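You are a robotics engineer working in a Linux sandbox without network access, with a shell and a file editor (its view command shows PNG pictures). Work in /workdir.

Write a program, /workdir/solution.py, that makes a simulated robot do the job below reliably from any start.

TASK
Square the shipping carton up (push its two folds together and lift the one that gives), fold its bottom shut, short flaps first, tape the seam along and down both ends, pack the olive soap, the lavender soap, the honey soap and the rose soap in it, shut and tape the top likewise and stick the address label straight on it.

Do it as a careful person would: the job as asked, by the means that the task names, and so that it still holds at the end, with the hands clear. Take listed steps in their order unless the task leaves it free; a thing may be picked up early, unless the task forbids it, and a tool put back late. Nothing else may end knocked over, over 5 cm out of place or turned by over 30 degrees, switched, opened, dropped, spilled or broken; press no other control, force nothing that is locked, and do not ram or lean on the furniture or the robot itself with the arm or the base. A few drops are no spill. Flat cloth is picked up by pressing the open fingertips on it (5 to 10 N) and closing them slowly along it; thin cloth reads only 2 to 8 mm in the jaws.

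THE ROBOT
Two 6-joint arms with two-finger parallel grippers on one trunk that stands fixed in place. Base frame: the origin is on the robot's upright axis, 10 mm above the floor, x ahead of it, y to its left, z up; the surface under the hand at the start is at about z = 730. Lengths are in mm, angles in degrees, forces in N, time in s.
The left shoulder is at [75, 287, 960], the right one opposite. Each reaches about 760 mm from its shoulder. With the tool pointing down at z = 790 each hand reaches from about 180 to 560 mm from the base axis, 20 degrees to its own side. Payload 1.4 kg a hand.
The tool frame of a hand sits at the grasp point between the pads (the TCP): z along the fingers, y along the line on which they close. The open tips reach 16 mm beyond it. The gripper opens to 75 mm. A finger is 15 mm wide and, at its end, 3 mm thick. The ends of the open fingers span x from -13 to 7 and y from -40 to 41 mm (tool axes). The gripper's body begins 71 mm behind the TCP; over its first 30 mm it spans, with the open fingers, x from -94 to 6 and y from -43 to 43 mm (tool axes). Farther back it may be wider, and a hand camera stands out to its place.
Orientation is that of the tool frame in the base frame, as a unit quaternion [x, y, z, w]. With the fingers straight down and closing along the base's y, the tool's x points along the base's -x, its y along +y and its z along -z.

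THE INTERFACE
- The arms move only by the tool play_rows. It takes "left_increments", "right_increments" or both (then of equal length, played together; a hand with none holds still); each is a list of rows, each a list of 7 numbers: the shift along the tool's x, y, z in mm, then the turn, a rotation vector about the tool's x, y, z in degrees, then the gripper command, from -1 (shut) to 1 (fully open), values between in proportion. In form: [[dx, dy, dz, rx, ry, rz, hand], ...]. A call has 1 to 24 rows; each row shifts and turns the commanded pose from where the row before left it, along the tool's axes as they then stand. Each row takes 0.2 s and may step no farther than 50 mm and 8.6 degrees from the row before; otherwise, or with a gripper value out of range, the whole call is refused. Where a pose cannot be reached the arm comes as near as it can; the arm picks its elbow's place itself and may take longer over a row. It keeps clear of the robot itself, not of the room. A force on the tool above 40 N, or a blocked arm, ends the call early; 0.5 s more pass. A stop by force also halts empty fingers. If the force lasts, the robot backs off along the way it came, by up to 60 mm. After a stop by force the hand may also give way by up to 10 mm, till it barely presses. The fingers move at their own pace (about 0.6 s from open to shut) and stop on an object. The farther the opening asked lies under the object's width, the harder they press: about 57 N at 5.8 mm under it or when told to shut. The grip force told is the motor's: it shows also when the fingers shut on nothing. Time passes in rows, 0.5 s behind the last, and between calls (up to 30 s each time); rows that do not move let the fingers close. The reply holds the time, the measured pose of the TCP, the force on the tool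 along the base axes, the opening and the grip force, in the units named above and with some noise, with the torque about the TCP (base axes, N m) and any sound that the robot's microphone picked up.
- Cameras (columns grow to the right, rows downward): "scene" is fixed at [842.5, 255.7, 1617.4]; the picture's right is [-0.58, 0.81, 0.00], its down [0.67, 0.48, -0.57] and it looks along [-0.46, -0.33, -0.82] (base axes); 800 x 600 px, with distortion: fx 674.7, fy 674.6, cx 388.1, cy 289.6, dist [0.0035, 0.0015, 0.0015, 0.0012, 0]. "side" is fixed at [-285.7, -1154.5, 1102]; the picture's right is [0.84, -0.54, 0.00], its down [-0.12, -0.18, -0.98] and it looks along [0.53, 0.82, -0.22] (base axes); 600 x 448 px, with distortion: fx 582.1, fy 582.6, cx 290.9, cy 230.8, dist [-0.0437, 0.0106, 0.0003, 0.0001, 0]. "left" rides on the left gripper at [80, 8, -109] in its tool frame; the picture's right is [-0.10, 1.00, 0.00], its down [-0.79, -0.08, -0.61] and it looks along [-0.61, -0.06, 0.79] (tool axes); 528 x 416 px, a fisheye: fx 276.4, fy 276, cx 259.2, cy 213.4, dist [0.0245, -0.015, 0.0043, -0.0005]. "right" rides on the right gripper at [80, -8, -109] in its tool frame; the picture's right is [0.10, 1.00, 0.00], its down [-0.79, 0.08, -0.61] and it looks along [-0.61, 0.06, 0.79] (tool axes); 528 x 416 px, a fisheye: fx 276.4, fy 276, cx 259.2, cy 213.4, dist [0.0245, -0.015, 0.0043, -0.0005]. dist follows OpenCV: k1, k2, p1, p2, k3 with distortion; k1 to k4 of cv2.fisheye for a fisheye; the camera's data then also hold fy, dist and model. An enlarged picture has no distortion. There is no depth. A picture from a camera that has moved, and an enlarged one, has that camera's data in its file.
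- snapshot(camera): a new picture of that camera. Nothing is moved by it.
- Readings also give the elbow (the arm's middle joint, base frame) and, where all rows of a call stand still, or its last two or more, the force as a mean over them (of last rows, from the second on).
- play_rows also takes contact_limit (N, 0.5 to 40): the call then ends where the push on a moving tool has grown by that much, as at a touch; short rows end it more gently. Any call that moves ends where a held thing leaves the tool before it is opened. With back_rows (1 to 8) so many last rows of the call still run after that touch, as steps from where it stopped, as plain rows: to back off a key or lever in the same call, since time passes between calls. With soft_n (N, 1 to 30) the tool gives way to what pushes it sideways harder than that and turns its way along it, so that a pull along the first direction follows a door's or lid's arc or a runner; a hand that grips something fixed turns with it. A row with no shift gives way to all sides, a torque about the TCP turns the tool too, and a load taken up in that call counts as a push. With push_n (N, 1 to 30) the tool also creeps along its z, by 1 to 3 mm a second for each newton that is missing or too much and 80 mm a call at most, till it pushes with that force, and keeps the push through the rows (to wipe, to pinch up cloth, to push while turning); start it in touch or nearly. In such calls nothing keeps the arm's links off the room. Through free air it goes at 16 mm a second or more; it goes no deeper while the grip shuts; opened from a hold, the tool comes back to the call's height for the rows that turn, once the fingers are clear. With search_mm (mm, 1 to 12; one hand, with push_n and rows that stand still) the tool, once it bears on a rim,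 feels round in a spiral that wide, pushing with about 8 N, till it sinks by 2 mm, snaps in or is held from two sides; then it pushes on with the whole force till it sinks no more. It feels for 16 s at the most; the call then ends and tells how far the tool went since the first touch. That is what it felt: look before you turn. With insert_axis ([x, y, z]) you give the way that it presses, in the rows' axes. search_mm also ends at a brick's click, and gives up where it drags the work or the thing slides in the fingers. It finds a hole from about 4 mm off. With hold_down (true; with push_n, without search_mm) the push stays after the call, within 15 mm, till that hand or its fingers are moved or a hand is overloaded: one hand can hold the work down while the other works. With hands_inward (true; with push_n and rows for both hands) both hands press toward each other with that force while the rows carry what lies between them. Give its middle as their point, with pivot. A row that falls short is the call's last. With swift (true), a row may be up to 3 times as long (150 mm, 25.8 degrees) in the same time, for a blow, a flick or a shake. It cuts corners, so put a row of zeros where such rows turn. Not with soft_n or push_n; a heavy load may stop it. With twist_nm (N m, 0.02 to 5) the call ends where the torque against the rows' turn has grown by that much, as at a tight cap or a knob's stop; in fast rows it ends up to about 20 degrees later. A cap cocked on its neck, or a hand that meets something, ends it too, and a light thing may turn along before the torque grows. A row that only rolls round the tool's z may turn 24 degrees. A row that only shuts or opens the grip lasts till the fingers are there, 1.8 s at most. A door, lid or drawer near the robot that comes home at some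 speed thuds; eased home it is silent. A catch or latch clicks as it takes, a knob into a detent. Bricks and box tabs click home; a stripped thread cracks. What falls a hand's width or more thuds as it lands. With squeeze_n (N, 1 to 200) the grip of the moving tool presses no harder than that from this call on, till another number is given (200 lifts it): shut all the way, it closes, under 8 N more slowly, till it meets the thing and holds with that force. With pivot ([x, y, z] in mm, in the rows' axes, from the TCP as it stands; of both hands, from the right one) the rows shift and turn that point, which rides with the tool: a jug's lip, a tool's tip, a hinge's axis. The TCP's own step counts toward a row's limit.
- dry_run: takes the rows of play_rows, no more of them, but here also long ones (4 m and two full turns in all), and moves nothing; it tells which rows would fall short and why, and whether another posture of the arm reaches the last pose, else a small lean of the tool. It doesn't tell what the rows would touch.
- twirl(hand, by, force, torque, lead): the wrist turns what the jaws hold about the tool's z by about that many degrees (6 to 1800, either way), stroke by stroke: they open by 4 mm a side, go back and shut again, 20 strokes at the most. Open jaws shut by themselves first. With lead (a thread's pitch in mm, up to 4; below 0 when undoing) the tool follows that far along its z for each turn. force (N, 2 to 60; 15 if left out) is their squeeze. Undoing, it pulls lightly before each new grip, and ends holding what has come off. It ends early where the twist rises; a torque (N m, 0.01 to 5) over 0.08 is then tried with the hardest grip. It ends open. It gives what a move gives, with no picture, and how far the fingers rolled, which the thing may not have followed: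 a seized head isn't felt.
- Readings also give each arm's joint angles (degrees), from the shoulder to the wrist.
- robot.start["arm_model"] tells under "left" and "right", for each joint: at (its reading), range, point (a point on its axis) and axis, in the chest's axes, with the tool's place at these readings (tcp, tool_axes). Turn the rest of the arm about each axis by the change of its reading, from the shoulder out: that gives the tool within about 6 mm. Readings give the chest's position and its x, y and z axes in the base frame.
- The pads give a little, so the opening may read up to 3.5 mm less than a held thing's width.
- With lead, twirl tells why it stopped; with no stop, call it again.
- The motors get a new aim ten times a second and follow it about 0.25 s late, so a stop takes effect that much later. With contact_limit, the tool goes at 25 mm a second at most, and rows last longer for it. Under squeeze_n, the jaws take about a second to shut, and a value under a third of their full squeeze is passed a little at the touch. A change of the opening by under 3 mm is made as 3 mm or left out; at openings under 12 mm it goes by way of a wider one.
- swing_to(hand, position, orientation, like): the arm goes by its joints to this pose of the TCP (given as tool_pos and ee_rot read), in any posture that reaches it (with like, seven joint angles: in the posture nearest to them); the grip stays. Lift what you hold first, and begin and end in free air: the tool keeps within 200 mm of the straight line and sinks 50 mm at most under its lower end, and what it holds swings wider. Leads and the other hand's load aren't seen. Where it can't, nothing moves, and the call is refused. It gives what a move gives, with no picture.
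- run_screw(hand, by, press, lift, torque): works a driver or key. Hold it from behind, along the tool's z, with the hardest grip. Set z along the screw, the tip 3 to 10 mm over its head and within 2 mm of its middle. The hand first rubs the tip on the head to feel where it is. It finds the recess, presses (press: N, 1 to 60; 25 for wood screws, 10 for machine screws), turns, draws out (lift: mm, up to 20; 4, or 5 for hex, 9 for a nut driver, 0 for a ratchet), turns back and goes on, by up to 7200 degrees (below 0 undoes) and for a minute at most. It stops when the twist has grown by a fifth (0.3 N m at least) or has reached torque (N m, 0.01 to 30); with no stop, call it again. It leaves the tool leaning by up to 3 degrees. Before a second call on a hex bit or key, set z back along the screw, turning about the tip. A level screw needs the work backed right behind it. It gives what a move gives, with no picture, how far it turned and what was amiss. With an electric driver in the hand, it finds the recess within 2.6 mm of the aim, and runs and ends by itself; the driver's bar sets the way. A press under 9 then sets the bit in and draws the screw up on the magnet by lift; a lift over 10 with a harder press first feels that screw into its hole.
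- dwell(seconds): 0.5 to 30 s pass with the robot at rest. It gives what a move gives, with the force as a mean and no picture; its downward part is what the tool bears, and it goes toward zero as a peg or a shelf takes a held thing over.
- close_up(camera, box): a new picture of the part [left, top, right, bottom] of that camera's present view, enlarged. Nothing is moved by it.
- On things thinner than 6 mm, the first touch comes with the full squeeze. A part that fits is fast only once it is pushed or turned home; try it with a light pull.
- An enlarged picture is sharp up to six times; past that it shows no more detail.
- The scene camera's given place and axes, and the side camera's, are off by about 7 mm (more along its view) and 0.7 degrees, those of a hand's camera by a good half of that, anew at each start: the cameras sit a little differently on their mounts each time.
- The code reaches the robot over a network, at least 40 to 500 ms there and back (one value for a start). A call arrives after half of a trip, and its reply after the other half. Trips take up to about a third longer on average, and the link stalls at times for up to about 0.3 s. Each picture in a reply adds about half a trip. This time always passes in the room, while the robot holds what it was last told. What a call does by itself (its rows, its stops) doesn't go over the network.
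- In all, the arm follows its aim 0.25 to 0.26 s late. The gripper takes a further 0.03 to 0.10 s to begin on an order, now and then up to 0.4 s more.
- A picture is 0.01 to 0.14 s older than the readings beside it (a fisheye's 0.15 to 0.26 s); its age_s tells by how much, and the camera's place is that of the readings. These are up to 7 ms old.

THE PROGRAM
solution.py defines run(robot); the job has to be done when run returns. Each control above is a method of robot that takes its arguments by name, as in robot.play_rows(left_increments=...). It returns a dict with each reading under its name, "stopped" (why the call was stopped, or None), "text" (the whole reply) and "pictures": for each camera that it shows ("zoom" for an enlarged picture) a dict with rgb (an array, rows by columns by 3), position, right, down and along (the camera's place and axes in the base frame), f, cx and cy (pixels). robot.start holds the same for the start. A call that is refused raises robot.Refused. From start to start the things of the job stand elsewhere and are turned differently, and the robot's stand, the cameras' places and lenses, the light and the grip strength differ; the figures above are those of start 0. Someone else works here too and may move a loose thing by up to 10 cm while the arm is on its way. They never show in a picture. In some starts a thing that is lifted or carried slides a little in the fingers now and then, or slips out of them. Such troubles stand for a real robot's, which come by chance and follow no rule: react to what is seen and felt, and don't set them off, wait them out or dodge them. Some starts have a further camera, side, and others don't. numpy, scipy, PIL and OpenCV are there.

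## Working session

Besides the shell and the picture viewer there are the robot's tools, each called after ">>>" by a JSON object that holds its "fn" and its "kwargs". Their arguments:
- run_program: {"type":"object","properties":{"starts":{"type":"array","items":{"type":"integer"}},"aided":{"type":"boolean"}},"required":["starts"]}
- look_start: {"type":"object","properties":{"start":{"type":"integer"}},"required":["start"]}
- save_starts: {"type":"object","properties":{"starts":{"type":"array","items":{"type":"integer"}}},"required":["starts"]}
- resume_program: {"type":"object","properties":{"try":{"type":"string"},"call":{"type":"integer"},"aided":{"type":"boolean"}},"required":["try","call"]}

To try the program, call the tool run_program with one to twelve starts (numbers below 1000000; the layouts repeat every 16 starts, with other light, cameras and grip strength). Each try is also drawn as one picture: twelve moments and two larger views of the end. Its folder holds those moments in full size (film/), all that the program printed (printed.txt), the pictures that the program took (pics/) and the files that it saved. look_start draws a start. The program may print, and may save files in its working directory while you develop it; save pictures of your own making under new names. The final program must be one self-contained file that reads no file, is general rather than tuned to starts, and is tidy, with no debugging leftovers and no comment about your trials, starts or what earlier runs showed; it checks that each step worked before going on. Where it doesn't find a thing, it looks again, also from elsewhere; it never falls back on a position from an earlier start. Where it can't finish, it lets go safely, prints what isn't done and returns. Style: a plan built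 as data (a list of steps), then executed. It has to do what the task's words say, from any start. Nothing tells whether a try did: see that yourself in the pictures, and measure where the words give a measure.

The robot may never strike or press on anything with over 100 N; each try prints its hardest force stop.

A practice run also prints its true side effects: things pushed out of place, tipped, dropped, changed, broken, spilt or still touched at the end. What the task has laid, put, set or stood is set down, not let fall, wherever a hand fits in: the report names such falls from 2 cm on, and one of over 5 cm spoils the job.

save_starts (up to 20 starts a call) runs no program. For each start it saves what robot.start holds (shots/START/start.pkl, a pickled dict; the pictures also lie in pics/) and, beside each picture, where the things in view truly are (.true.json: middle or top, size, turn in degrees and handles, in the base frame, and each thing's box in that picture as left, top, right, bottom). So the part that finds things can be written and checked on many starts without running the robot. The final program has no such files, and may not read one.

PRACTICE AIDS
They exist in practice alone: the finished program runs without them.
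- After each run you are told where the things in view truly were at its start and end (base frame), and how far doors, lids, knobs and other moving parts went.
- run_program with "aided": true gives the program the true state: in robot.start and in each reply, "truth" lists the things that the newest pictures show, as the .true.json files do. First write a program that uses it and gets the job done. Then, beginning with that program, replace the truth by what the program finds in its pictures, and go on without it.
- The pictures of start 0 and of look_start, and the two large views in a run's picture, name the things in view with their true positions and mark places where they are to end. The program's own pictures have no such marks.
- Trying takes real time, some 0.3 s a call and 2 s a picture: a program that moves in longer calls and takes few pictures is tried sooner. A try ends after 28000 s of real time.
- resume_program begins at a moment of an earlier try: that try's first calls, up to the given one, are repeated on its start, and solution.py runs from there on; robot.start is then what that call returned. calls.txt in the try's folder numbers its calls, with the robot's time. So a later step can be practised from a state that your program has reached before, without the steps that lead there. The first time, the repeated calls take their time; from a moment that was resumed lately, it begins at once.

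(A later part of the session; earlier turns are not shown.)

```bash
cd /workdir && cat dev/stand.py dev/u.py dev/logs.sh dev/last.sh dev/mk.sh; ls runs | tail -20
```

```text
OFFLINE=bool(os.environ.get('OFFLINE')); PICS=True
def state_of(job): return dict({k:v for k,v in vars(job).items() if k not in('rig','scene')},scene={k:v for k,v in vars(job.scene).items() if k!='rig'})
def record(job,kind,views,**more):
    if OFFLINE: return
    spy=job.rig.robot; V=[]
    for v in views: d={k:a for k,a in vars(v).items() if k not in('tints','clear','sparse_rays')}; d['rgb']=cv2.imencode('.png',v.rgb)[1]; V.append(d)
    pickle.dump(dict(kind=kind,views=V,T={n:t for n,t in spy.T.items() if t['n']>spy.moved},allT=spy.T,state=state_of(job),zero=ZERO_ERRORS,table=job.rig.table,things=job.rig.things,hands={h:vars(job.rig[h]) for h in SIDES},**more),open(f'rec_{spy.n:04d}_{kind}.pkl','wb'))
JOB=[None]
def rel(A,B): T=inv(A)@B; return I([*T[:2,3],wrap(heading(T[:3,0]),180)])
def log_fit(scene,name,views,near,place,shown,amiss):
    if near is not None: record(JOB[0],name,views,near=near,place=place); log(f'  [{scene.rig.robot.n}] {name} {views[-1].side[0]} d {rel(near,place)} q {shown*100:.0f}/{amiss*100:.0f}')
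    elif shown<.38 or amiss>.1: log('  weak',name,round(shown,2),round(amiss,2))
def log_carton(job,views,state,shown,amiss,worked):
    record(job,'carton',views,got=state,worked=worked); old=job.lying if job.box is None else job.box; spy=job.rig.robot; T={n:t for n,t in spy.T.items() if t['n']>spy.moved}; tr=''
    if job.box is None: tr=[T[n]['now'] for n in('left wall','right wall') if n in T][:1]
    else:
        tr=['?']*4
        for n,t in T.items():
            if ('bottom' if job.rim>130 else 'top')+' flap' in n: tr[int(round(heading(apply(inv(state[0]),t['pivot']))/90))%4]=f"{t['now']:.0f}"
        tr=','.join(tr)
    log(f'  [{spy.n}] carton {views[-1].side[0]} {I(state[0][:2,3])},{heading(state[0][:3,0]):.0f} d {rel(old,state[0])} a {I(np.ravel(state[1]))} true {tr} q {shown*100:.0f}/{amiss*100:.0f}')
def log_held(job,view,values,shown,amiss):
    record(job,'held',[view]); log(f'  [{job.rig.robot.n}] held',I(values),f'q {shown*100:.0f}/{amiss*100:.0f}')
def log_roller(job,top,stops):
    h=job.rig['right']; p=apply(h.pose@h.held,ROLLER)
    if len(stops)>1: log('   roller',I(apply(inv(top),p)-(stops[-1][0],0,stops[-1][1])),'at',I(stops[-1]))
    if len(stops)==2: DEV(job,'roll',(),p,380)
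def DEV(job,tag,hs=(),p=None,size=480,cam='scene'):
    rig=job.rig
    if OFFLINE: return
    if hs: show(rig,tag,hs)
    if PICS: rig.robot.zoom(cam,(apply(job.lying,(60,0,60)) if job.box is None else apply(job.box,(0,0,job.rim))) if p is None else p,size,tag.split()[0])
def keep_job(job,name): keep(job.rig,name,state=state_of(job))
def load_job(robot,path):
    rig,spy,d=load(robot,path); z=dict(ZERO_ERRORS); job=Job(spy); ZERO_ERRORS.update(z); job.rig=job.scene.rig=rig; st=dict(d['state']); vars(job.scene).update(st.pop('scene')); vars(job).update(st); return job
def dev_run(robot,first=0,last=99,path=None,tries=1):
    job=JOB[0]=load_job(robot,f'{path}/s{first}') if path else Job(Spy(robot))
    for k,(what,do,*args) in list(enumerate(PLAN))[first:last]:
        if k>first: keep_job(job,f's{k}')
        log(f'#{k} [{job.rig.robot.n}] {job.rig.reply["time_s"]:.0f}s',what)
        for job.attempt in range(tries):
            try: do(job,*args); break
            except Trouble as e: log('TROUBLE',e)
            except Exception: log(traceback.format_exc()[-900:]); return
        else: DEV(job,'fail'); return
    keep_job(job,f's{k+1}'); log(f'#{k+1} [{job.rig.robot.n}] end')
import sys,os; sys.path.insert(0,'/workdir/dev')
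from lib import *
import pickle,glob
np.set_printoptions(precision=1,suppress=True,linewidth=200)
def views(path):
    out=[]
    for d in pickle.load(open(path,'rb')):
        v=View.__new__(View); vars(v).update(d); out.append(v)
    return out
def plan_view(v,F,xr,yr,z,res=0.5,grid=20):
    xs=np.arange(xr[0],xr[1],res); ys=np.arange(yr[1],yr[0],-res)
    G=np.stack([*np.meshgrid(xs,ys),np.full((len(ys),len(xs)),float(z))],-1)
    im=v.sample(apply(F,G))[...,::-1].copy(); o=im.copy()
    if grid:
        for x in range(int(np.ceil(xr[0]/grid))*grid,xr[1],grid):
            u=int(round((x-xr[0])/res)); cv2.line(o,(u,0),(u,9999),(0,255,0) if x else (0,255,255)); cv2.putText(im,str(x),(u+1,10),0,.33,(255,255,255))
        for y in range(int(np.ceil(yr[0]/grid))*grid,yr[1],grid):
            u=int(round((yr[1]-y)/res)); cv2.line(o,(0,u),(9999,u),(0,255,0) if y else (0,255,255)); cv2.putText(im,str(y),(1,u-1),0,.33,(255,255,255))
    return cv2.addWeighted(im,.75,o,.25,0)
def why(side,P,solids,opening=0,other=None,load=NO_LOAD):
    q,m=inverse(side,np.array(P)); print('q',q,'margin',m)
    print('solids',[Room(0,[s]).clearance(side,q,opening,load).round() for s in solids], 'other',Room(0,[],other).clearance(side,q,opening,load).round())
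def rec(path):
    d=pickle.load(open(path,'rb')); V=[]
    for e in d['views']:
        v=View.__new__(View); vars(v).update(e); v.rgb=cv2.imdecode(e['rgb'],1); V.append(v)
    d['views']=V; return d
def wire(im,v,P,col=(0,255,0),k=1,closed=True):
    P=np.asarray(P,float); Q=np.concatenate([np.linspace(a,b,8) for a,b in zip(P,np.roll(P,-1,0) if closed else P[1:])])
    cv2.polylines(im,[(((v.project(Q)+.5)*k-.5)*16).astype(np.int32)],False,col,1,cv2.LINE_AA,4)
def big(v,k=2): return cv2.resize(v.rgb[...,::-1],None,fx=k,fy=k,interpolation=cv2.INTER_CUBIC)
def mont(ims,cols,w=None,path='/workdir/dev/m.png'):
    if w: ims=[cv2.resize(i,(w,int(i.shape[0]*w/i.shape[1])),interpolation=cv2.INTER_AREA) for i in ims]
    H=max(i.shape[0] for i in ims); W=max(i.shape[1] for i in ims); o=np.zeros((H*-(-len(ims)//cols),W*cols,3),np.uint8)
    for k,i in enumerate(ims): o[k//cols*H:k//cols*H+i.shape[0],k%cols*W:k%cols*W+i.shape[1]]=i if i.ndim==3 else i[...,None]
    cv2.imwrite(path,o)
def tpose(t): return pose(t['centre'],rotv(Z*t['yaw']))
def top(t): s=vec(*t['size'])/2; return apply(tpose(t),[s*(a,b,1) for a,b in ((-1,-1),(1,-1),(1,1),(-1,1))])
import types,time,warnings; warnings.simplefilter('ignore')
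def prep(d):
    V=d['views']
    for k,v in enumerate(V):
        if not hasattr(v,'arms'):
            v.arms={h:(d['hands'][h]['joints'],d['hands'][h]['width'],NO_LOAD) for h in SIDES}
            if d['kind']=='survey': v.arms={w.side:(inverse(w.side,w.read)[0],75,NO_LOAD) for w in V[k//2*2:k//2*2+2]}
        note_robot(v,d['hands'][v.side]['mount']@d['hands'][v.side]['mount_error'])
    return V
def truths(d,T=None):
    T=T or d['allT']; o={}
    for n,t in T.items():
        k={'front wall':'carton','red tape gun':'gun','address label':'label','carton leaflet':'leaflet'}.get(n,n.split()[0] if n.endswith('soap') and 'goal' not in n else None)
        if k: o[k]=pose((*(t['handles'][0] if k=='gun' else t['centre'])[:2],d['table']),rotv(Z*(t['yaw']+90*(k in('label','leaflet')))))
    return o
def I(v): return ','.join(str(int(round(a))) for a in v)
def draw(im,v,solids,col=(0,255,0),k=1):
    for s in solids:
        c=corners(s)
        for f in ((0,1,3,2),(4,5,7,6),(0,1,5,4),(2,3,7,6)): wire(im,v,c[list(f)],col,k)
import lib; lib.log_fit=lib.log=lambda *a:None
#!/bin/bash
# usage: logs.sh [from-step] : logs of all starts of the last run
cd /workdir; N=$(ls runs | sort -n | tail -1 | cut -d_ -f1); for D in runs/${N}_*; do echo "== $D"; sed -n "/^#${1:-[0-9]*} /,\$p" $D/log.txt | sed 's/ the carton//; s/  */ /g; s/ the / /g' | cut -c1-200 | awk '/^#/{printf "\n%s %s %s", $1,$2,$3; next}{printf ";%s",$0}'; echo; done
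#!/bin/bash
# usage: last.sh [cols width] : prints log of last run and makes montage dev/m.png of saved pictures
cd /workdir; D=$(ls -d runs/* | sort -t/ -k2 -n | tail -1); echo $D; cut -c1-260 $D/log.txt
if [ -n "$1" ]; then python3 dev/mont.py dev/m.png $1 $2 $(ls $D/[0-9]*${3}*.png); fi
#!/bin/bash
cd /workdir; cat $(LC_ALL=C ls src/*.py) dev/base.py dev/stand.py "$@" > solution.py; python3 -m py_compile solution.py; cat $(LC_ALL=C ls src/*.py) > dev/lib.py
046_start29
046_start34
046_start5
046_start9
047_start17
047_start19
047_start20
047_start21
047_start22
047_start24
047_start28
048_start10
048_start11
048_start15
048_start7
049_start10
050_start7
051_start10
051_start11
051_start2
```

```bash
cd /workdir && cat src/ab_room.py src/b_rig.py
```

```text
# ---------------------------------------------------------------- keeping clear

class Trouble(Exception):
    """A step did not come out as it should."""


def check(fact, otherwise):
    if not fact:
        raise Trouble(otherwise)


def block(place, low, high):
    """A solid box, given by two opposite corners in the axes of a pose."""
    low, high = vec(*low), vec(*high)
    return inv(place @ pose((low + high) / 2)), np.abs(high - low) / 2


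BEAM = block(np.eye(4), (-100, -440, 700), (148, 440, 900))
NO_LOAD = np.zeros((0, 4))
FINGER = np.array([(6, 3, 16), (-6, 3, 16), (6, 6, 0), (-19, 6, 0), (6, 12, -16), (-14, 12, -16), (-34, 12, -16),
                   (7, 20, -33), (-20, 20, -33), (-52, 20, -33), (8, 28, -50), (-18, 28, -50), (-44, 28, -50),
                   (-72, 26, -44), (-94, 28, -52)], float)  # x, thickness, z
FINGERS = np.array([(x, s * y, z, 0) for x, thickness, z in FINGER for y in (0, thickness) for s in (-1, 1)])
PALM = np.array([(x, y, z, 0) for x in (-94, -68, -42, -16, 9) for y in (-43, 43) for z in (-68, -87)]
                + [(-44, 0, z, 30) for z in (-105, -135, -170)] + [(x, 0, -123, 9) for x in (5, 25, 45, 65)]
                + [(-78, 0, -90, 18), (-5, 0, -75, 14), (86, 0, -121, 22)], float)  # balls: x, y, z, radius
ARM = [(1, (0, 0, 90, 40)), (1, (0, 0, 180, 40)), (2, (0, 0, 0, 55)), (2, (-60, 0, 40, 40)), (2, (-60, 0, 95, 35)),
       (2, (-60, 0, 145, 35)), (2, (-60, 0, 195, 35)), (3, (0, 30, 0, 38)), (3, (0, -30, 0, 38)),
       (3, (-62, 0, 74, 40)), (3, (-62, 0, 50, 38))]  # joint, ball
FIST = np.array([(0, 0, 0, 25), (-20, 0, -35, 42), (-20, 0, -70, 50), (-65, 0, -70, 50), (-44, 0, -120, 35),
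                 (-44, 0, -165, 35), (35, 0, -123, 15), (86, 0, -121, 22)], float)
ATTITUDES = np.array([rotv(Z * way) @ rotv(Y * -tilt) @ rotv(Z * (roll - way)) @ down()
                      for tilt in range(12, 76, 8) for way in range(0, 360, 15) for roll in range(0, 360, 15)])


def fingertips(normal, slope=15):
    """Poses that touch a plane through the origin with the very tips of the shut fingers."""
    own = np.vstack([FINGERS, PALM])
    heights = normal @ ATTITUDES @ (own[:, :3] - TIP).T - own[:, 3]
    lowest = heights[:, :8].min(1)
    rise = (heights[:, 8:] - lowest[:, None]) / np.linalg.norm(own[8:, :3] - TIP, axis=1)
    return np.array([touching(-lowest[k] * normal, ATTITUDES[k]) for k in np.flatnonzero(rise.min(1) > sn(slope))])


def placed(side, q, own):
    """Centres and radii of the arm's balls and of those that ride with the tool, at one or many postures."""
    frames = chain(side, q)
    tool = own[..., :3] @ np.swapaxes(frames[6][..., :3, :3], -1, -2) + frames[6][..., None, :3, 3]
    arm = np.stack([frames[j][..., :3, :3] @ ball[:3] + frames[j][..., :3, 3] for j, ball in ARM], axis=-2)
    return np.concatenate([tool, arm], axis=-2), np.r_[own.reshape(-1, *own.shape[-2:])[0, :, 3], [ball[3] for _, ball in ARM]]


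def bulk(side, q, load=NO_LOAD):
    return placed(side, q, np.vstack([FIST, load]))


def sweep(side, poses, load=NO_LOAD):
    centres, radii = bulk(side, inverse(side, np.array(poses))[0], load)
    return centres.reshape(-1, 3), np.tile(radii, len(centres))


def hidden(eyes, points, balls):
    """Whether a ball lies between each eye and each point."""
    line = points - eyes[..., None, :]
    off = balls[0] - eyes[..., None, :]
    length = (line**2).sum(-1)[..., None]
    both = line @ np.swapaxes(off, -1, -2)
    s = np.clip(both / length, 0, 1)
    return ((off**2).sum(-1)[..., None, :] - 2 * s * both + s * s * length < balls[1]**2).any(-1)


def distance(points, solids):
    """How far points lie outside the nearest of the solids (negative: inside)."""
    least = np.full(np.shape(points)[:-1], 999.0)
    for inside, half in solids:
        d = np.abs(apply(inside, points)) - half
        least = np.minimum(least, np.linalg.norm(np.maximum(d, 0), axis=-1) + np.minimum(d.max(-1), 0))
    return least


def lattice(low, high, gap=45):
    return np.array(list(product(*(np.linspace(a, b, 2 + int((b - a) / gap)) for a, b in zip(low, high)))))


def carried(poses, points):
    """Points given in the axes of a pose, at each of many poses."""
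    poses = np.asarray(poses)
    return np.asarray(points, float) @ np.swapaxes(poses[..., :3, :3], -1, -2) + poses[..., None, :3, 3]


class Room:
    """The obstacles round one arm."""

    def __init__(self, table, solids, other=None):
        self.table, self.solids, self.other = table, solids, other

    def clearance(self, side, q, opening=0.0, load=NO_LOAD):
        own = np.vstack([FINGERS, PALM, load])
        spread = np.zeros(own.shape)
        spread[:len(FINGERS), 1] = np.resize((-0.5, 0.5), len(FINGERS))
        points, radii = placed(side, q, own + np.multiply.outer(opening, spread))
        least = (distance(points, self.solids) - radii).min(-1)
        # The table's height is known better than the rest, and the fingertips may touch it.
        least = np.minimum(least, 3 * (points[..., 16:, 2] - radii[16:] - self.table).min(-1))
        if self.other is not None:
            points, radii = bulk(side, q, load)
            gaps = np.linalg.norm(points[..., None, :] - self.other[0], axis=-1) - self.other[1] - radii[:, None]
            least = np.minimum(least, gaps.min((-1, -2)))
        return least

    def ease(self, side, paths, opening=0.0, load=NO_LOAD):
        """A mark for each path, from its least clearance and joint margin; one over zero can be gone."""
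        q, margin = inverse(side, np.asarray(paths))
        marks = 1.5 * margin.min(-1)
        fit = marks > 0
        if fit.any():
            both = np.stack([marks[fit], self.clearance(side, q[fit], opening, load).min(-1)])
            marks[fit] = np.minimum(both, 18).min(0) + 0.1 * np.minimum(both, 30).min(0) + 0.02 * np.minimum(both, 50).sum(0)
        return marks

    def choose(self, side, paths, what, opening=0.0, load=NO_LOAD, dislike=0.0, judged=slice(None)):
        """The easiest of some paths, judged by all or some of their poses."""
        paths = np.asarray(paths)
        marks = self.ease(side, paths[:, judged], opening, load)
        if marks.max() < 1:
            raise Trouble(f"the {side} hand has no clear way to {what}")
        return paths[np.where(marks < 1, -999, marks - dislike).argmax()]

    def route(self, side, start, end, opening, load):
        """Poses to go through by the joints, from one pose to another."""
        ends = [start, end]
        near = [shift(0, 0, up) @ T @ shift(0, 0, -back) for T in ends for up, back in
                ((0, 60), (0, 130), (70, 0), (150, 0), (240, 0), (100, 80))]
        near += [pose(70 * level(way) + 80 * Z) @ T for T in ends for way in range(0, 360, 90)]
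        q, margin = inverse(side, np.array(ends + near))
        high = [(a, *rest) for a in (q[0, 0], q[1, 0], 0) for rest in ((-5, 85, 55, 0, 0), (-25, 115, 45, 0, 0))]
        raised = [np.clip(a - lift, JOINT_LOW + 5, JOINT_HIGH - 5) for a in q[:2]
                  for lift in (vec(0, 15, 0, 0, 0, 0), vec(0, 35, 0, 0, 0, 0))]
        nodes = np.vstack([q[:2], q[2:][margin[2:] > 5], high, raised])
        wanted = min(25, self.clearance(side, q[:2], opening, load).min() - 1)
        costs = np.abs((nodes[:, None] - nodes) * (1.5, 1.5, 1, 1, 1, 1)).max(-1) + 8
        least = np.full(costs.shape, np.nan)
        while True:
            before = dijkstra(costs, indices=0, return_predecessors=True)[1]
            way = [1]
            while way[0] != 0:
                way.insert(0, before[way[0]])
            untried = [(a, b) for a, b in zip(way, way[1:]) if np.isnan(least[a, b])]
            if not untried:
                break
            for a, b in untried:
                steps = np.linspace(nodes[a], nodes[b], int(costs[a, b] / 2))
                least[a, b] = self.clearance(side, steps, opening, load).min()
                costs[a, b] += 20 * max(0, wanted - least[a, b]) + 1000 * (least[a, b] < min(wanted, 2) - 3)
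        if least[way[:-1], way[1:]].min() < min(wanted, 2) - 3:
            raise Trouble(f"the {side} hand finds no clear way")
        return forward(side, nodes[way[1:]])


# ---------------------------------------------------------------- the robot

FELL_SHORT = r"(left|right) hand out of reach.*?row (\d+).*?short by ([\d.]+) mm and ([\d.]+) degrees"


def camera_pose(picture):
    R = np.column_stack([picture["right"], picture["down"], picture["along"]])
    return pose(picture["position"], Rotation.from_matrix(R).as_matrix())


class View:
    """A picture together with the place and lens of its camera."""

    def __init__(self, picture, place):
        self.rgb = np.ascontiguousarray(picture["rgb"])
        self.place = place
        self.focal = vec(picture["f"], picture.get("fy", picture["f"]))
        self.centre = vec(picture["cx"], picture["cy"])
        self.fisheye = picture.get("model") == "fisheye"
        self.dist = picture.get("dist")

    def stretch(self, t):
        k = self.dist
        return 1 + t**2 * (k[0] + t**2 * (k[1] + t**2 * (k[2] + t**2 * k[3])))

    def project(self, points):
        p = apply(inv(self.place), points)
        if self.fisheye:
            r = np.maximum(np.hypot(p[..., 0], p[..., 1]), 1e-9)
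            t = np.minimum(np.arctan2(r, p[..., 2]), 1.7)
            scale = t * self.stretch(t) / r
        else:
            scale = 1 / np.maximum(p[..., 2], 1.0)
        return p[..., :2] * scale[..., None] * self.focal + self.centre

    def own_rays(self, pixels):
        a = (np.asarray(pixels, float) - self.centre) / self.focal
        r = np.maximum(np.linalg.norm(a, axis=-1, keepdims=True), 1e-9)
        t = np.arctan(r)
        if self.fisheye:
            for _ in range(8):
                t = r / self.stretch(t)
        return np.concatenate([a / r * np.sin(t), np.cos(t)], axis=-1)

    def rays(self, pixels):
        return self.own_rays(pixels) @ self.place[:3, :3].T

    def on_level(self, pixels, z):
        d = self.rays(pixels)
        return self.place[:3, 3] + d * (z - self.place[2, 3]) / np.minimum(d[..., 2:], -1e-3)

    def sample(self, points, image=None):
        """Colours (or another layer's values) seen at a 2-D array of points; zero outside the picture."""
        uv = self.project(points).astype(np.float32)
        return cv2.remap(self.rgb if image is None else image, uv[..., 0], uv[..., 1], cv2.INTER_LINEAR)


class Hand:
    """One arm: what it was last told, and how its true pose differs from the motors' readings."""

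    def __init__(self, side, reading):
        self.side = side
        ZERO_ERRORS[side] = np.zeros(6)
        self.mount = None
        self.mount_error = self.base_error = np.eye(4)
        self.note(reading)
        self.aim, self.astray = self.read, False
        self.pressing_at = None
        self.opening = self.width
        self.release()

    def take(self, name, held, weight, middle, balls):
        """Note a thing in the fingers: its pose in the tool's axes, and its weight, middle and bulk in its own."""
        self.holds, self.held = name, held
        self.burden = (weight * Z, apply(held, middle))
        self.load = np.c_[apply(held, balls[:, :3]), balls[:, 3]]

    def release(self):
        self.take(None, np.eye(4), 0, TIP, NO_LOAD)

    def note(self, reading):
        side = self.side
        self.joints = joints_read(side, reading)
        self.read = forward(side, self.joints)
        self.read[:3, 3] = reading[side + "_tool_pos"]
        self.force = vec(*reading.get(side + "_mean force", reading[side + "_wrist_force"]))
        self.moment = vec(*reading[side + "_moment"])
        self.width = reading[side + "_gripper_width"]

    def row(self, A, B):
        step = inv(A) @ B
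        return [float(v) for v in (*step[:3, 3], *logr(step[:3, :3]), np.clip(self.opening / 37.5 - 1, -1, 1))]

    def to_true(self, T):
        q = inverse(self.side, T)[0]
        return self.base_error @ forward(self.side, q + ZERO_ERRORS[self.side] + sag(self.side, q))

    def to_read(self, T):
        q = inverse(self.side, inv(self.base_error) @ T)[0] - ZERO_ERRORS[self.side]
        return forward(self.side, np.clip(q - sag(self.side, q), JOINT_LOW - 1, JOINT_HIGH + 1))

    @property
    def pose(self):
        return self.to_true(self.read)

    @property
    def goal(self):
        return self.to_true(self.aim) if self.pressing_at is None else self.pressing_at


class Rig:
    """Moves the hands through true poses, round what is known to stand on the table, and takes pictures."""

    def __init__(self, robot):
        self.robot = robot
        self.hands = {side: Hand(side, robot.start) for side in SIDES}
        self.reply = robot.start
        self.table = 740.0
        self.things = {}

    def __getitem__(self, side):
        return self.hands[side]

    def note(self, reply):
        self.reply = reply
        for hand in self.hands.values():
            hand.note(reply)

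    def solids(self, *without):
        return [BEAM] + [solid for name, own in self.things.items() if name not in without for solid in own]

    def room(self, side, *without, more=()):
        """What one hand has to keep clear of: the table, the things on it and the other arm."""
        other = self[OTHER[side]]
        return Room(self.table, self.solids(*without) + list(more), bulk(other.side, other.joints, other.load))

    def move(self, paths, speed=150.0, spin=40.0, push=None, **options):
        """Take each hand through its poses (mm and degrees a second), exerting the forces in push on the way.

        Tells whether it ended at a touch that was asked for; any other stop is a trouble."""
        hands, ahead = [self[side] for side in paths], []
        for hand in hands:
            path = np.reshape(paths[hand.side], (-1, 4, 4))
            hand.pressing_at = path[-1]
            forces, at = (push or {}).get(hand.side, (np.zeros(3), TIP))
            ahead.append([hand.to_read(lean(hand.side, T, [(F, at), hand.burden]))
                          for T, F in zip(path, np.broadcast_to(forces, (len(path), 3)))])
        ahead = [[own[min(k, len(own) - 1)] for own in ahead] for k in range(max(map(len, ahead)))]
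        for _ in range(30):
            aims = [[hand.aim for hand in hands]]
            for target in ahead:
                legs = list(zip(aims[-1], target))
                spans = np.array([apart(*leg) for leg in legs]) / (0.2 * min(speed, 240), 0.2 * min(spin, 42))
                n = max(1, math.ceil(spans.max() - 1e-6))
                aims += [[blend(*leg, (i + 1) / n) for leg in legs] for i in range(n)]
            done, short = self.play(hands, aims[:25], options)
            if self.reply["stopped"]:
                check("contact_limit" in options, self.reply["stopped"])
                return True
            ahead = aims[done + 1:]
            if short:
                ahead = ahead[2:] or ahead[-1:]
            if not ahead:
                return False
        raise Trouble("an arm cannot follow its way")

    def play(self, hands, aims, options):
        """One call. Tells how many rows were played, and whether the last of them fell short."""
        parts = list(zip(*aims))
        rows = {hand.side + "_increments": [hand.row(A, B) for A, B in zip(part, part[1:])] for hand, part in zip(hands, parts)}
        self.note(self.robot.play_rows(**rows, **options))
        short = {side: rest for side, *rest in re.findall(FELL_SHORT, self.reply["text"])}
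        done = max((int(row) for row, *_ in short.values()), default=len(aims) - 1)
        for hand, part in zip(hands, parts):
            hand.aim = part[done]
            if self.reply["stopped"]:
                hand.aim = self.nearest(part, hand.read) if "contact_limit" in options else hand.read
                hand.pressing_at = None
            elif hand.side in short:
                missing = vec(*short[hand.side][1:]).sum() / (sum(apart(part[done - 1], part[done])) + 1e-6)
                hand.aim, hand.astray = blend(part[done], part[done - 1], min(missing, 1)), True
        return done, bool(short)

    @staticmethod
    def nearest(part, T):
        between = [blend(A, B, s) for A, B in zip(part, part[1:]) for s in np.linspace(0, 1, 12)]
        return min(between, key=lambda A: sum(apart(A, T)))

    def swing(self, goals, **options):
        """Go through the poses by the joints."""
        stages = {side: inverse(side, np.array([self[side].goal, *np.reshape(T, (-1, 4, 4))]))[0]
                  for side, T in goals.items()}
        paths = {side: [] for side in goals}
        for k in range(min(map(len, stages.values())) - 1):
            n, worst = 1, 1.0
            while worst >= 1:
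                n = math.ceil(n * worst)
                legs = {side: forward(side, np.linspace(q[k], q[k + 1], n + 1)) for side, q in stages.items()}
                worst = max((vec(*apart(A, B)) / (45, 8)).max() for leg in legs.values() for A, B in zip(leg, leg[1:]))
            for side, leg in legs.items():
                paths[side] += list(leg[1:])
        return self.move(paths, **{"speed": 240, "spin": 42, **options})

    def travel(self, side, T, *without):
        """Go to a pose in free air by a way that is clear."""
        hand = self[side]
        self.swing({side: self.room(side, *without).route(side, hand.goal, T, max(hand.opening, hand.width), hand.load)})
        if hand.astray:
            check(apart(hand.pose, T)[0] < 40, f"the {side} hand has not got where it should")
            hand.astray = False
            self.note(self.robot.swing_to(hand=side, position=hand.aim[:3, 3].tolist(), like=joints_told(side, hand.joints),
                                          orientation=Rotation.from_matrix(hand.aim[:3, :3]).as_quat().tolist()))

    def feel_table(self, side, T):
        """Lower a hand that is over a pose in which it should just touch; tells how much higher it does."""
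        hand = self[side]
        for _ in range(4):
            touched = self.move({side: shift(0, 0, -14) @ T}, speed=20, contact_limit=4)
            if not touched or hand.pose[2, 3] < T[2, 3] + 6:
                break
        return hand.pose[2, 3] - T[2, 3]

    def ease_off(self, *sides):
        self.move({side: self[side].goal for side in sides}, speed=80)

    def grip(self, openings, squeeze=200):
        for side, opening in openings.items():
            self[side].opening = opening
        rows = {side + "_increments": [self[side].row(np.eye(4), np.eye(4))] * 2 for side in openings}
        self.note(self.robot.play_rows(**rows, squeeze_n=squeeze))

    def rest(self, seconds=0.5):
        self.note(self.robot.dwell(seconds=seconds))

    def look(self, side, box=None):
        if box is None:
            picture = self.robot.snapshot(camera=side)["pictures"][side]
        else:
            picture = self.robot.close_up(camera=side, box=[int(v) for v in box])["pictures"]["zoom"]
        hand = self[side]
        read = camera_pose(picture) @ inv(hand.mount)
        view = View(picture, hand.to_true(read) @ hand.mount @ hand.mount_error)
        view.side, view.read = side, read
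        view.arms = {own.side: (own.joints, own.width, own.load) for own in self.hands.values()}
        return view
```

```bash
cd /workdir && cat src/f_flaps.py src/g_tape.py; dev/logs.sh 6; cat dev/t4.py
```

```text
# ---------------------------------------------------------------- folding the flaps

RAMP = ((0, 0, 7.5), (12, 0, 7), (26, 2, 5.5), (40, 6, 4.5), (55, 11, 4), (68, 15, 4))  # flap angle, hand's turn, force


def ramp_ways(k, places):
    """Ways to fold a flap by its top edge under a sloping side of the shut fingers, and the forces that it takes.

    The push is so steep that the light carton stays put. The ways are given from the middle of the carton's rim."""
    flap, end = CREASES[k], 90 if k % 2 else 118
    fingers = FINGERS[:28, :3] @ np.swapaxes(ATTITUDES, 1, 2)
    tips = fingers[np.arange(len(fingers)), (fingers[:, :8] @ vec(sn(25), 0, -cs(25))).argmax(1)]
    behind = fingers[:, 8:] - tips[:, None]
    slopes = np.degrees(np.arctan2(behind[..., 2], behind[..., 0]))
    paths = []
    for i in np.flatnonzero(np.abs(slopes.min(1) - 27) < 4):
        ramp = behind[i, slopes[i].argmin()]
        ramp = 17 * ramp / math.hypot(ramp[0], ramp[2])
        path = [pose(rotv(Y * a) @ (-4, 0, 75), rotv(Y * flatter)) @ pose(-tips[i] - ramp, ATTITUDES[i])
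                for a, flatter, _ in RAMP]
        path += [pose(rotv(Y * a) @ (-4, -ramp[1], 57), rotv(Y * flatter)) @ pose(-tips[i], ATTITUDES[i])
                 for a, flatter in np.linspace((80, 15), (end, 0), 3)]
        paths += [flap @ shift(0, place, 0) @ np.array(path) for place in places]
    stages = [(force, 14) for *_, force in RAMP] + [(5, 90 - a) for a in np.linspace(80, end, 3)]
    return np.array(paths), np.array([flap[:3, :3] @ rotv(Y * -slant) @ -Z * force * (1.4 if k % 2 else 1) for force, slant in stages])


def wedge_ways():
    """Ways to hold both short flaps down, one with the fingertips and one with the heel of the fingers."""
    poses = []
    for roll, skew in product(range(-12, 25, 6), range(-24, 17, 8)):
        R = rotv(Z * skew) @ rotv(X * roll) @ rotv(Y * 33) @ down()
        tip, heel = R @ (-6, 0, 16), R @ (-94, 0, -52)
        poses += [pose(vec(0, y, -2) - (*(tip + heel)[:2] / 2, heel[2]), R) for y in range(15, 41, 5)]
    return np.stack([shift(0, 0, 90) @ poses, poses], 1)


RAMP_WAYS = [ramp_ways(k, places) for k, places in enumerate(((0,), (20, 40), (-15, 0), (70, 85)))]
RAMP_SIDES = ("right", "right", "right", "left")
WEDGE_WAYS = wedge_ways()


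def ramp_way(rig, box, rim, k, without=(), other=None):
    flaps = carton_solids(box, rim, (0, 0, 0, 0))[1:]
    body, end = block(box, (-114, -79, 0), (114, 79, rim - 25)), block(box, (60, -79, 0), (114, 79, rim - 4))
    near = (flaps[1:], [body], [*flaps[1::2], end], [flaps[1], body])[k]
    paths = box @ shift(0, 0, rim) @ RAMP_WAYS[k][0]
    return Room(rig.table, rig.solids("carton", *without) + near, other).choose(
        RAMP_SIDES[k], paths, "a flap", judged=(0, 2, 4) if k == 3 else (0, 2, 4, 6, 8), dislike=8 * paths[:, 0, 2, 2])


def wedge_way(rig, box, rim, without=()):
    beside = carton_solids(box, rim, (90, -8, 90, 45))[2::2]
    return Room(rig.table, rig.solids("carton", *without) + beside).choose(
        "right", box @ shift(0, 0, rim) @ WEDGE_WAYS, "the short flaps", dislike=8 * WEDGE_WAYS[:, 0, 2, 2])


class Ramp:
    """One hand's way over one flap, from where that flap stands."""

    def __init__(self, job, k):
        self.rig, self.side = job.rig, RAMP_SIDES[k]
        self.path = ramp_way(job.rig, job.box, job.rim, k, other=job.rig.room(self.side).other)
        self.forces = RAMP_WAYS[k][1] @ job.box[:3, :3].T
        self.done = int(np.argmin([abs(angle + 4 - job.flaps[k]) for angle, *_ in RAMP]))
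        outward = 75 * sn(min(0, job.flaps[k] + 4)) * flap_frame(job.box, k, job.rim)[:3, 0]
        self.path[0, :3, 3] += outward
        job.rig[self.side].opening = 0
        job.rig.travel(self.side, shift(0, 0, 40) @ self.path[self.done])
        job.rig.move({self.side: shift(0, 0, 8) @ self.path[self.done]}, speed=60)

    def go(self, until=9):
        part = slice(self.done, until)
        self.rig.move({self.side: self.path[part]}, speed=40, push={self.side: (self.forces[part], TIP)})
        self.done = until


def astride(rim, k, angle, roll, place, tilt):
    """The tool with a standing flap between its pads."""
    return flap_frame(HERE, k, rim) @ turn(Y, angle) @ touching(vec(-2, place, 48), rotv(X * tilt) @ axes(-Z, roll * X))


def tow_way(job, start, end, rim, flaps=(0, 0, 0, 0), without=()):
    """A hand and its way that take the open carton by a long flap from one place to another."""
    ways = list(product((1, 3), (1, -1), (0, -35, 35), range(-45, 46, 15)))
    grasps = np.array([astride(rim, way[0], flaps[way[0]], *way[1:]) for way in ways])
    stops = np.array([shift(0, 0, 55) @ start] + [blend(start, end, s) for s in np.linspace(0, 1, 4)] + [shift(0, 0, 55) @ end])
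    cramped = distance(carried(grasps, np.vstack([FINGERS, PALM])[:, :3]), carton_solids(HERE, rim, flaps)[1::2]).min(1) < 12
    cramped |= (distance(carried(grasps, PALM[:, :3]), carton_solids(HERE, rim, flaps)) - PALM[:, 3]).min(1) < 8
    side, k = job.either_hand(stops @ grasps[~cramped, None], "a flap", 46, np.abs(ways)[~cramped, 2:].sum(1) / 15, without)
    return side, stops @ grasps[~cramped][k]


def tow_box(job, site):
    """Slide the open carton to a site."""
    rig, site = job.rig, job.sites[site]
    for allowed in (1, 1, 2):
        gap, angle = apart(job.box, site)
        if gap < 12 * allowed and angle < 3.5 * allowed:
            return
        side, path = tow_way(job, job.box, site, job.rim, job.flaps)
        job.approach({side: path[0]}, 46)
        rig.move({side: path[1]}, speed=80)
        rig.grip({side: 0})
        rig.move({side: shift(0, 0, 3) @ path[2:-1]}, speed=80, spin=30)
        DEV(job, 'towed', [side])
        for T in (path[-2] @ inv(rig[side].pose) @ path[-2], path[-2]):  # makes up for the arm's lag
            rig.move({side: T}, speed=50)
        rig.grip({side: 36})
        rig.move({side: path[-1]})
        job.box = site
        job.see_carton([side])
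    check(apart(job.box, site)[0] < 25, "the carton does not follow the hand")


def fold_short(job, k):
    rig, enough = job.rig, 58 if job.rim == RIM_BOTTOM_UP else 45  # the soaps stop the top flaps early
    if job.flaps[k] > enough:
        return
    job.free("left")
    ramp = Ramp(job, k)
    if job.packed:
        ramp.path[-1] = blend(*ramp.path[-2:], 0.5)
    ramp.go()
    rig.rest(2.0)
    DEV(job, 'short', 'right')
    rig.move({"right": shift(0, 0, 70) @ rig["right"].goal})
    job.flaps[k] = enough + 15
    job.see_carton(["right"], [k], lambda: job.flaps[k] <= enough)
    check(job.flaps[k] > enough, "a short flap has not taken its fold")


def fold_long(job):
    rig = job.rig
    if min(job.flaps[1::2]) > 40:
        return
    if job.flaps[3] < 35:
        wedge = wedge_way(rig, job.box, job.rim)
        job.approach({"right": wedge[0]}, 0)
        rig.move({"right": wedge[1]}, speed=60, push={"right": (-6 * Z, (-50, 0, -18))})
        DEV(job, "wedge")
        near = Ramp(job, 3)
        near.go(5)
        DEV(job, "near55")
        rig.move({"right": wedge[0]}, speed=80)
        rig.move({"right": shift(0, -120, 0) @ wedge[0]})
    else:
        job.free("right")
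        near = Ramp(job, 3)
    near.go()
    job.flaps = [90, job.flaps[1], 90, 90]
    job.see_carton(["right"])
    Ramp(job, 1).go()
    DEV(job, "both")
    rig.rest(1.5)
    rig.move({side: shift(0, 0, 80) @ rig[side].goal for side in SIDES}, speed=80)
    job.note_box(flaps=(88, 53, 88, 53))
    job.free("right")
    job.see_carton(["left"], [1, 3], lambda: min(job.flaps[1::2]) <= 40)
    check(min(job.flaps[1::2]) > 40, "a long flap has not taken its fold")


# ---------------------------------------------------------------- taping

ROLLER = vec(221, -39, 29)  # in the gun's frame
OVER, BESIDE = 12.5, 126.5  # where the roller's middle is as it touches the carton's top or its end
GUN_BALLS = np.array([(x, 0, 29, 20) for x in (-60, -25, 10, 45)] + [(195, -20, 29, 32)]
                     + [(114.5 + 30 * cs(a), 22.5 + 30 * sn(a), 29, 36) for a in range(0, 360, 60)])
GUN_GRASP = pose((32, 0, 25), rotv(Y * -20) @ axes(-Z, -Y))
SLIDING_GRASPS = np.array([GUN_GRASP] + [pose((-12, 0, 27), rotv(Y * pitch) @ axes(-Z, Y)) for pitch in (0, -20, -35)])
STROKE = ((BESIDE + 25, -55, -15), (BESIDE, -12, -15), (104, OVER, 5), (10, OVER, 15), (-40, OVER, 35), (-90, OVER, 52),
          (-BESIDE, 0, 55), (-BESIDE, -55, 55), (-BESIDE - 40, -55, 15))  # the roller's x and z, the gun's pitch
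BRACES = list(product((-85, -70, -55, -40), (35, 45, 55, 65), range(-75, 1, 15), range(0, 360, 30)))  # x, tilt, way, roll
BRACE_POSES = np.array([touching(vec(x, 58, 0), rotv(Z * way) @ rotv(Y * -tilt) @ down(roll)) for x, tilt, way, roll in BRACES])


def gun_at(top, stops):
    """The gun with its roller over the seam, set to be drawn toward -x; at pitch 0 its handle is upright."""
    return np.expand_dims(top, -3) @ np.array([touching(vec(x, 0, z), rotv(Y * -pitch) @ axes(-Y, X), ROLLER)
                                               for x, z, pitch in stops])


def stroke_marks(rig, tops, without=()):
    """How easily cartons with these tops are taped."""
    guns, room = gun_at(tops, STROKE), Room(rig.table, rig.solids("carton", "gun", *without))
    clear = (distance(carried(guns, GUN_BALLS[:, :3]), room.solids) - GUN_BALLS[:, 3]).min((1, 2))
    return np.minimum(room.ease("right", guns @ GUN_GRASP, 22), clear)


def pick_marks(rig, low):
    """How easily the right hand comes down on the gun's handle, in each of some poses."""
    return Room(rig.table, rig.solids("gun")).ease("right", np.stack([shift(0, 0, 60) @ low, low], 1), 60)


def brace_way(rig, top, grasp, without=()):
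    """The left hand's way onto the carton's corner, beside the gun as it goes down the end."""
    ending = gun_at(top, STROKE[3:-1])
    room = Room(rig.table, rig.solids("carton", *without) + [solid for gun in ending for solid in moved(GUN, gun)],
                sweep("right", ending @ grasp))
    braces = top @ BRACE_POSES
    low = (FINGERS[:, :3] @ braces[:, 2, :3].T).min(0) - 16 * braces[:, 2, 2]
    braces[:, 2, 3] -= low
    return room.choose("left", np.stack([shift(0, 0, 40) @ braces, braces], 1), "the carton's corner",
                       dislike=vec(*(tilt / 10 - x / 30 for x, tilt, *_ in BRACES)) + 50 * (low < -6))


def hold_gun(hand, held):
    hand.take("gun", held, 4.2, (100, 10, 27), GUN_BALLS)


def see_held_gun(job):
    """See how the gun sits in the fingers."""
    hand, view = job.rig["right"], job.look("right")
    tool = view.place @ inv(hand.mount @ hand.mount_error)
    parts = [np.array([corners(solid) for solid in solids]) for _, solids in KINDS["gun"].looks]

    def seat(values):
        return hand.held @ shift(*values[:2]) @ turn(Y, values[2], inv(hand.held)[:3, 3])

    values, shown, amiss = fit([view], [[evidence(view, red_look)]], lambda v: [apply(tool @ seat(v), parts[0])],
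                               (0, 0, 0), (4, 4, 4))
    log_held(job, view, values, shown, amiss)
    check(17 < hand.width < 27 and shown > 0.3, "the tape gun is not in the fingers")


def grip_gun(job, grasp):
    rig = job.rig
    job.hover("right", "gun", grasp, 60)
    rig.move({"right": job.scene["gun"] @ grasp}, speed=80)
    rig.grip({"right": 0})
    check(17 < rig["right"].width < 27, "the tape gun is not in the fingers")


def slide_gun(job, places, dislike=0.0):
    """Slide the gun over the table to the best of some places."""
    rig, scene = job.rig, job.scene
    marks = np.array([np.minimum(pick_marks(rig, places @ grasp), pick_marks(rig, scene["gun"] @ grasp[None]))
                      for grasp in SLIDING_GRASPS])
    check(marks.max() > 1, "no hand can turn the tape gun")
    way, k = np.unravel_index(np.where(marks < 1, -999, marks - dislike).argmax(), marks.shape)
    grasp = SLIDING_GRASPS[way]
    log('  dock', rel(scene["gun"], places[k]), way, round(marks[way, k]))
    grip_gun(job, grasp)
    rig.move({"right": [blend(scene["gun"], places[k], s) @ grasp for s in (0.5, 1)]}, speed=80, spin=30)
    rig.grip({"right": 60})
    rig.move({"right": shift(0, 0, 60) @ places[k] @ grasp})
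    scene.note("gun", places[k])
    scene.find("gun", [job.look("right")], places[k])


def take_gun(job):
    """Take the gun as the taping needs it; where the wrist does not turn so far, turn the gun first."""
    rig, hand, scene = job.rig, job.rig["right"], job.scene
    if hand.holds == "gun":
        return
    job.see("gun", ["right"])
    job.gun_home = scene["gun"] if job.gun_home is None else job.gun_home
    if pick_marks(rig, scene["gun"] @ GUN_GRASP[None])[0] < 8:
        moves = np.array(list(product(range(-60, 61, 30), range(-90, 91, 30), range(-20, 81, 10))))
        places = np.array([slid(scene["gun"], move) for move in moves])
        balls = carried(places, GUN_BALLS[:, :3])
        slide_gun(job, places, np.abs(moves) @ (0.03, 0.03, 0.05) + 3 * wanting(pick_marks(rig, places @ GUN_GRASP), 10, 22)
                  + wanting((distance(balls, rig.solids("gun")) - GUN_BALLS[:, 3]).min(1), 15, 90)
                  + wanting(scene.inland(balls[:, 2:]).min(1), 0, 40))
    grip_gun(job, GUN_GRASP)
    scene.forget("gun")
    hold_gun(hand, inv(GUN_GRASP))
    rig.move({"right": shift(0, 0, 70) @ hand.goal}, speed=80)
    see_held_gun(job)


def put_gun_down(job):
    rig, hand, place = job.rig, job.rig["right"], job.scene["gun"]
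    if hand.holds != "gun":
        return
    rig.travel("right", shift(0, 0, 70) @ place @ inv(hand.held))
    see_held_gun(job)
    low = place @ inv(hand.held)
    rig.move({"right": shift(0, 0, 15) @ low}, speed=80)
    rig.move({"right": low}, speed=30)
    hand.release()
    rig.move({"right": low})
    rig.grip({"right": 60})
    rig.move({"right": shift(0, 0, 60) @ low})
    job.scene.note("gun", place)
    job.scene.find("gun", [job.look("right")], place)


def return_gun(job):
    """Leave the gun as it was found."""
    for _ in range(3):
        gap, angle = apart(job.scene["gun"], job.gun_home)
        if gap < 15 and angle < 7:
            return
        job.see("gun", ["right"])
        slide_gun(job, job.gun_home[None])
    raise Trouble("the tape gun does not lie as it did")


def tape(job):
    """Lay tape up one end, along the seam and down the other end, and cut it; the left hand keeps the carton shut."""
    take_gun(job)
    rig, left, right = job.rig, job.rig["left"], job.rig["right"]
    top = job.box @ shift(0, 0, job.rim + 4)
    along = top[:3, 0]

    def draw(stops, force=(0, 0, 0), speed=50):
        rig.move({"right": gun_at(top, stops) @ inv(right.held)}, speed=speed,
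                 push={"right": (vec(*force), apply(right.held, ROLLER))})
        log_roller(job, top, stops)

    brace = brace_way(rig, top, inv(right.held))
    hold = [top @ touching(vec(-80, 0, up), rotv(Y * -40) @ axes(-Z, Y)) for up in (60, 30, 0)]
    left.opening = 64
    rig.travel("left", hold[0])
    rig.move({"left": hold[1:2 + (job.flaps[1] > 80)]}, speed=50)
    for force in (14, 22):
        rig.move({"left": hold[2]}, speed=40, push={"left": (-force * Z, TIP)})
    job.note_box(flaps=(90, 90, 90, 90))
    rig.travel("right", gun_at(top, STROKE)[0] @ inv(right.held))
    see_held_gun(job)
    draw([(BESIDE, -55, -15)])
    draw([(BESIDE, -55, -15), (BESIDE, -12, -15)], -4 * along, 40)
    draw([(BESIDE - 3, -10, -15), (BESIDE - 5, 4, -10), (110, 10, 0)])
    draw([(104, OVER, 5), (10, OVER, 15)], -6 * Z)
    rig.ease_off("left")
    rig.move({"left": pose(-40 * along) @ hold[0]})
    left.opening = 0
    rig.travel("left", brace[0])
    rig.move({"left": brace[1]}, speed=50)
    rig.move({"left": brace[1]}, push={"left": (-20 * Z, TIP)})
    draw([(-40, OVER, 35), (-90, OVER, 52), (-102, OVER, 53)], -6 * Z)
    draw([(-110, OVER, 54), (-BESIDE + 2, 6, 55), (-BESIDE - 2, -12, 55)])
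    draw([(-BESIDE, -12, 55), (-BESIDE, -55, 55)], 4 * along, 40)
    draw([(-BESIDE, -55, 30)], 2 * along)
    draw([(-BESIDE - 40, -55, 15)])
    rig.ease_off("left")
    rig.move({"left": brace[0]})
    job.free("left")
    draw([(-BESIDE - 40, 40, 15)], speed=120)
    put_gun_down(job)
    check_tape(job)


def taped_share(view, face, along):
    """The share of a line on one of the carton's faces that is more orange than the card on both sides of it."""
    points = apply(face, grid(along, (-50, -8, 8, 50), 0))
    orange = view.sample(points, cv2.blur(view.tints[0] + view.tints[1], (3, 3)))
    clear = view.sample(points, view.clear).min(1) > 0.9
    more = orange[:, 1:3].min(1) - orange[:, ::3].mean(1)
    log('  orange', I(100 * more[clear]))
    return np.mean(more[clear] > 0.1) if clear.any() else 0


def check_tape(job):
    views = job.see_carton(["right"])
    top = job.box @ shift(0, 0, job.rim + 4)
    check(taped_share(views[0], top, range(-100, 101, 20)) > 0.85, "the tape does not cover the seam")
    for side, way in (("right", 0), ("left", 180)):
        end = top @ turn(Z, way) @ shift(114, 0, 0) @ turn(Y, 90)
        view = job.watch([side], apply(end, [(10, -50, 0), (40, 50, 0)]), 35, 260, toward=end[:3, 2])
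        record(job, 'end', [view], end=end)
        check(taped_share(view, end, (12, 20, 28)) > 0.6, "the tape does not go down an end")
== runs/051_start10

#6 [138] 237s;[146] bent |l 270,-153,754 e10,-11,12 4d F-3,0,14 M-5,-5,3 w0.0 |r 390,-216,844 e0,1,0 1d F-1,0,1 M4,2,4 w0.0; [154] carton l 407,-108,-83 d -82,23,2 a 26 true [30.3] q 82/2;TROUBLE does not stay square;[163] bent |l 283,-88,753 e13,4,17 6d F-1,-1,12 M-1,-7,-2 w0.0 |r 409,-134,848 e1,-1,5 1d F1,-5,8 M1,3,5 w0.0; [171] carton l 406,-106,-83 d -2,-1,0 a 86 true [84.6] q 74/2
#7 [172] 308s;[179] pinched |l 365,-110,963 e-1,1,1 1d F0,0,-1 M-9,-8,-2 w2.7; [187] carton l 340,-124,-84 d 10,2,-1 a 2,2,6,2 true -0,1,-0,-0 q 68/16
#8 [188] 333s;[194] towed |l 350,-167,968 e-3,2,0 1d F-2,4,-2 M10,-1,5 w2.7; [203] carton l 444,-164,-52 d 5,1,0 a 9,3,14,34 true -0,1,-0,2 q 58/18; [207] carton l 440,-163,-53 d -3,-2,-1 a 6,2,30,3 true -0,1,-0,2 q 69/13
#9 [208] 366s;[214] short |r 480,-218,899 e7,-4,10 4d F0,1,8 M-8,-3,1 w0.0; [220] carton r 436,-141,-54 d -19,10,-2 a 70,3,3,-2 true 76,-2,-0,1 q 67/8
#10 [221] 391s;[227] short |r 402,-87,894 e3,6,3 2d F3,0,4 M-1,1,4 w0.0; [233] carton r 433,-139,-54 d -4,0,0 a 70,3,70,-3 true 76,-2,76,1 q 76/7
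#11 [234] 416s; [250] carton r 435,-138,-56 d 1,2,-2 a 90,3,90,90 true 90,-1,90,90 q 70/1; [262] carton l 430,-144,-59 d 1,-8,-4 a 88,52,88,54 true 88,50,88,53 q 72/7
#12 [263] 467s; [267] gun r d -1,0,-1 q 95/2; [271] gun r d 0,-2,1 q 87/1; [275] held 2,0,-14 q 44/0; [282] held 2,1,-11 q 47/0; [284] heard: rip, rip; roller -13,0,4 at 126,-12,-15; roller 1,8,7 at 110,10,0; [287] heard: rip; roller 0,-11,-7 at 10,12,15; [294] heard: rip, rip, rip, rip; roller -10,3,-11 at -102,12,53; roller 0,1,4 at -128,-12,55; roller 59,-34,57 at -126,-55,55; [300] heard: snap, rip; [304] heard: snap; [307] held 2,1,-16 q 45/0; [313] gun r d 0,1,2 q 87/1; [317] carton r 432,-141,-60 d -1,4,-1 a 90,90,90,90 true 90,90,90,90 q 85/3; orange 66,67,66,67,69,68,64,59,53,44,28; orange 67,67,69; orange 0,0,1;TROUBLE tape does not go down an end; [327] gun r d 0,1,-1 q 94/1; [330] gun r d 2,0,1 q 88/1; [334] held 0,0,-16 q 41/0; [341] held 0,1,-18 q 42/0; [343] heard: rip, rip; roller -14,0,3 at 126,-12,-15; roller -1,8,9 at 110,10,0; [346] heard: rip, rip, rip; roller 1,-10,-8 at 10,12,15; [353] heard: rip, rip, rip, rip; roller -13,5,-10 at -102,12,53; roller 2,1,4 at -128,-12,55; roller 59,-33,56 at -126,-55,55; [358] heard: snap, rip; [363] heard: snap; [366] held 2,-1,-18 q 39/0; [372] gun r d 5,-1,2 q 85/1; [376] carton r 430,-139,-61 d -3,-1,-1 a 90,90,90,90 true 90,90,90,90 q 86/3; orange 66,67,66,67,66,66,66,65,65,64,60; orange 68,68,68; orange 0,0,0;TROUBLE tape does not go down an end
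== runs/051_start11

#6 [127] 219s;[136] bent |l 298,-207,746 e15,-15,25 7d F-1,1,12 M-2,-8,-1 w0.0 |r 417,-214,841 e0,-3,5 1d F2,-8,12 M3,5,5 w0.0; [144] carton l 416,-189,-87 d 3,-3,0 a 86 true [85.2] q 91/1
#7 [145] 258s;[152] pinched |l 374,-167,957 e-1,2,2 1d F-1,0,0 M2,-8,0 w2.7; [160] carton l 347,-200,-87 d 7,0,0 a 0,-3,11,5 true -0,-0,0,-0 q 74/13
#8 [161] 282s;[167] towed |l 353,-167,965 e-2,1,4 2d F-1,1,1 M13,2,1 w2.7; [176] carton l 444,-193,-53 d 28,-17,-1 a 10,-5,67,15 true -0,-0,0,1 q 74/13;[182] towed |l 363,-162,965 e0,0,5 2d F3,-4,3 M21,-10,-1 w2.7; [191] carton l 456,-180,-56 d 26,0,-4 a 18,4,67,20 true -0,-0,-1,0 q 70/19;[197] towed |l 370,-157,962 e4,1,4 3d F3,-3,2 M22,-22,-11 w2.7; [206] carton l 453,-152,-54 d 2,15,-2 a 15,9,67,10 true -0,-0,-1,5 q 68/24; [209] carton l 445,-140,-53 d -14,1,0 a 10,10,67,36 true -0,-0,-1,5 q 70/17
#9 [210] 351s; [214] stopped in row 23 (right hand): arm was blocked (hand on something outside);TROUBLE stopped in row 23 (right hand): arm was blocked (hand on something outside); commanded pose is now measured one; [218] stopped in row 22 (right hand): force on tool passed its limit at 46 N (the readings are from after stop);TROUBLE stopped in row 22 (right hand): force on tool passed its limit at 46 N (the readings are from after stop); commanded pose is now measured one
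== runs/051_start2

import sys; sys.path.insert(0,'/workdir/dev')
from u import *
from multiprocessing import Pool
cv2.setNumThreads(1)
def one(f):
    d=rec(f); t0=time.time(); V=prep(d); st=d['state']; rig=types.SimpleNamespace(table=d['table'],things=d['things']); S=Scene(rig); S.corner=pose((230,600,733))
    for v in V: v.tints=tints(v,(0,0))
    L=S.layers('carton',V,card_look,apply(st['box'],(0,0,st['rim'])))
    B,A,a,b=fit_box(V,L,st['box'],st['rim'],st['flaps']); tr=d['true']
    im=big(V[0],1); draw(im,V[0],carton_solids(B,st['rim'],A))
    return f"{f[14:17]} {f[-12:-8]} {I((B-tr[0])[:2,3])},{heading((inv(tr[0])@B)[:3,0]):.1f} est {I(A)} true {I(tr[1])} exp {I(st['flaps'])} {a:.2f} {b:.2f} {time.time()-t0:.1f}s",im[:300,64:464]
with Pool(2) as p: R=p.map(one,[f for f in sorted(glob.glob('/workdir/runs/04[345]_*/rec*box.pkl')) if rec(f)['views']],1)
for r in R: print(r[0])
mont([r[1] for r in R][:12],4)
```

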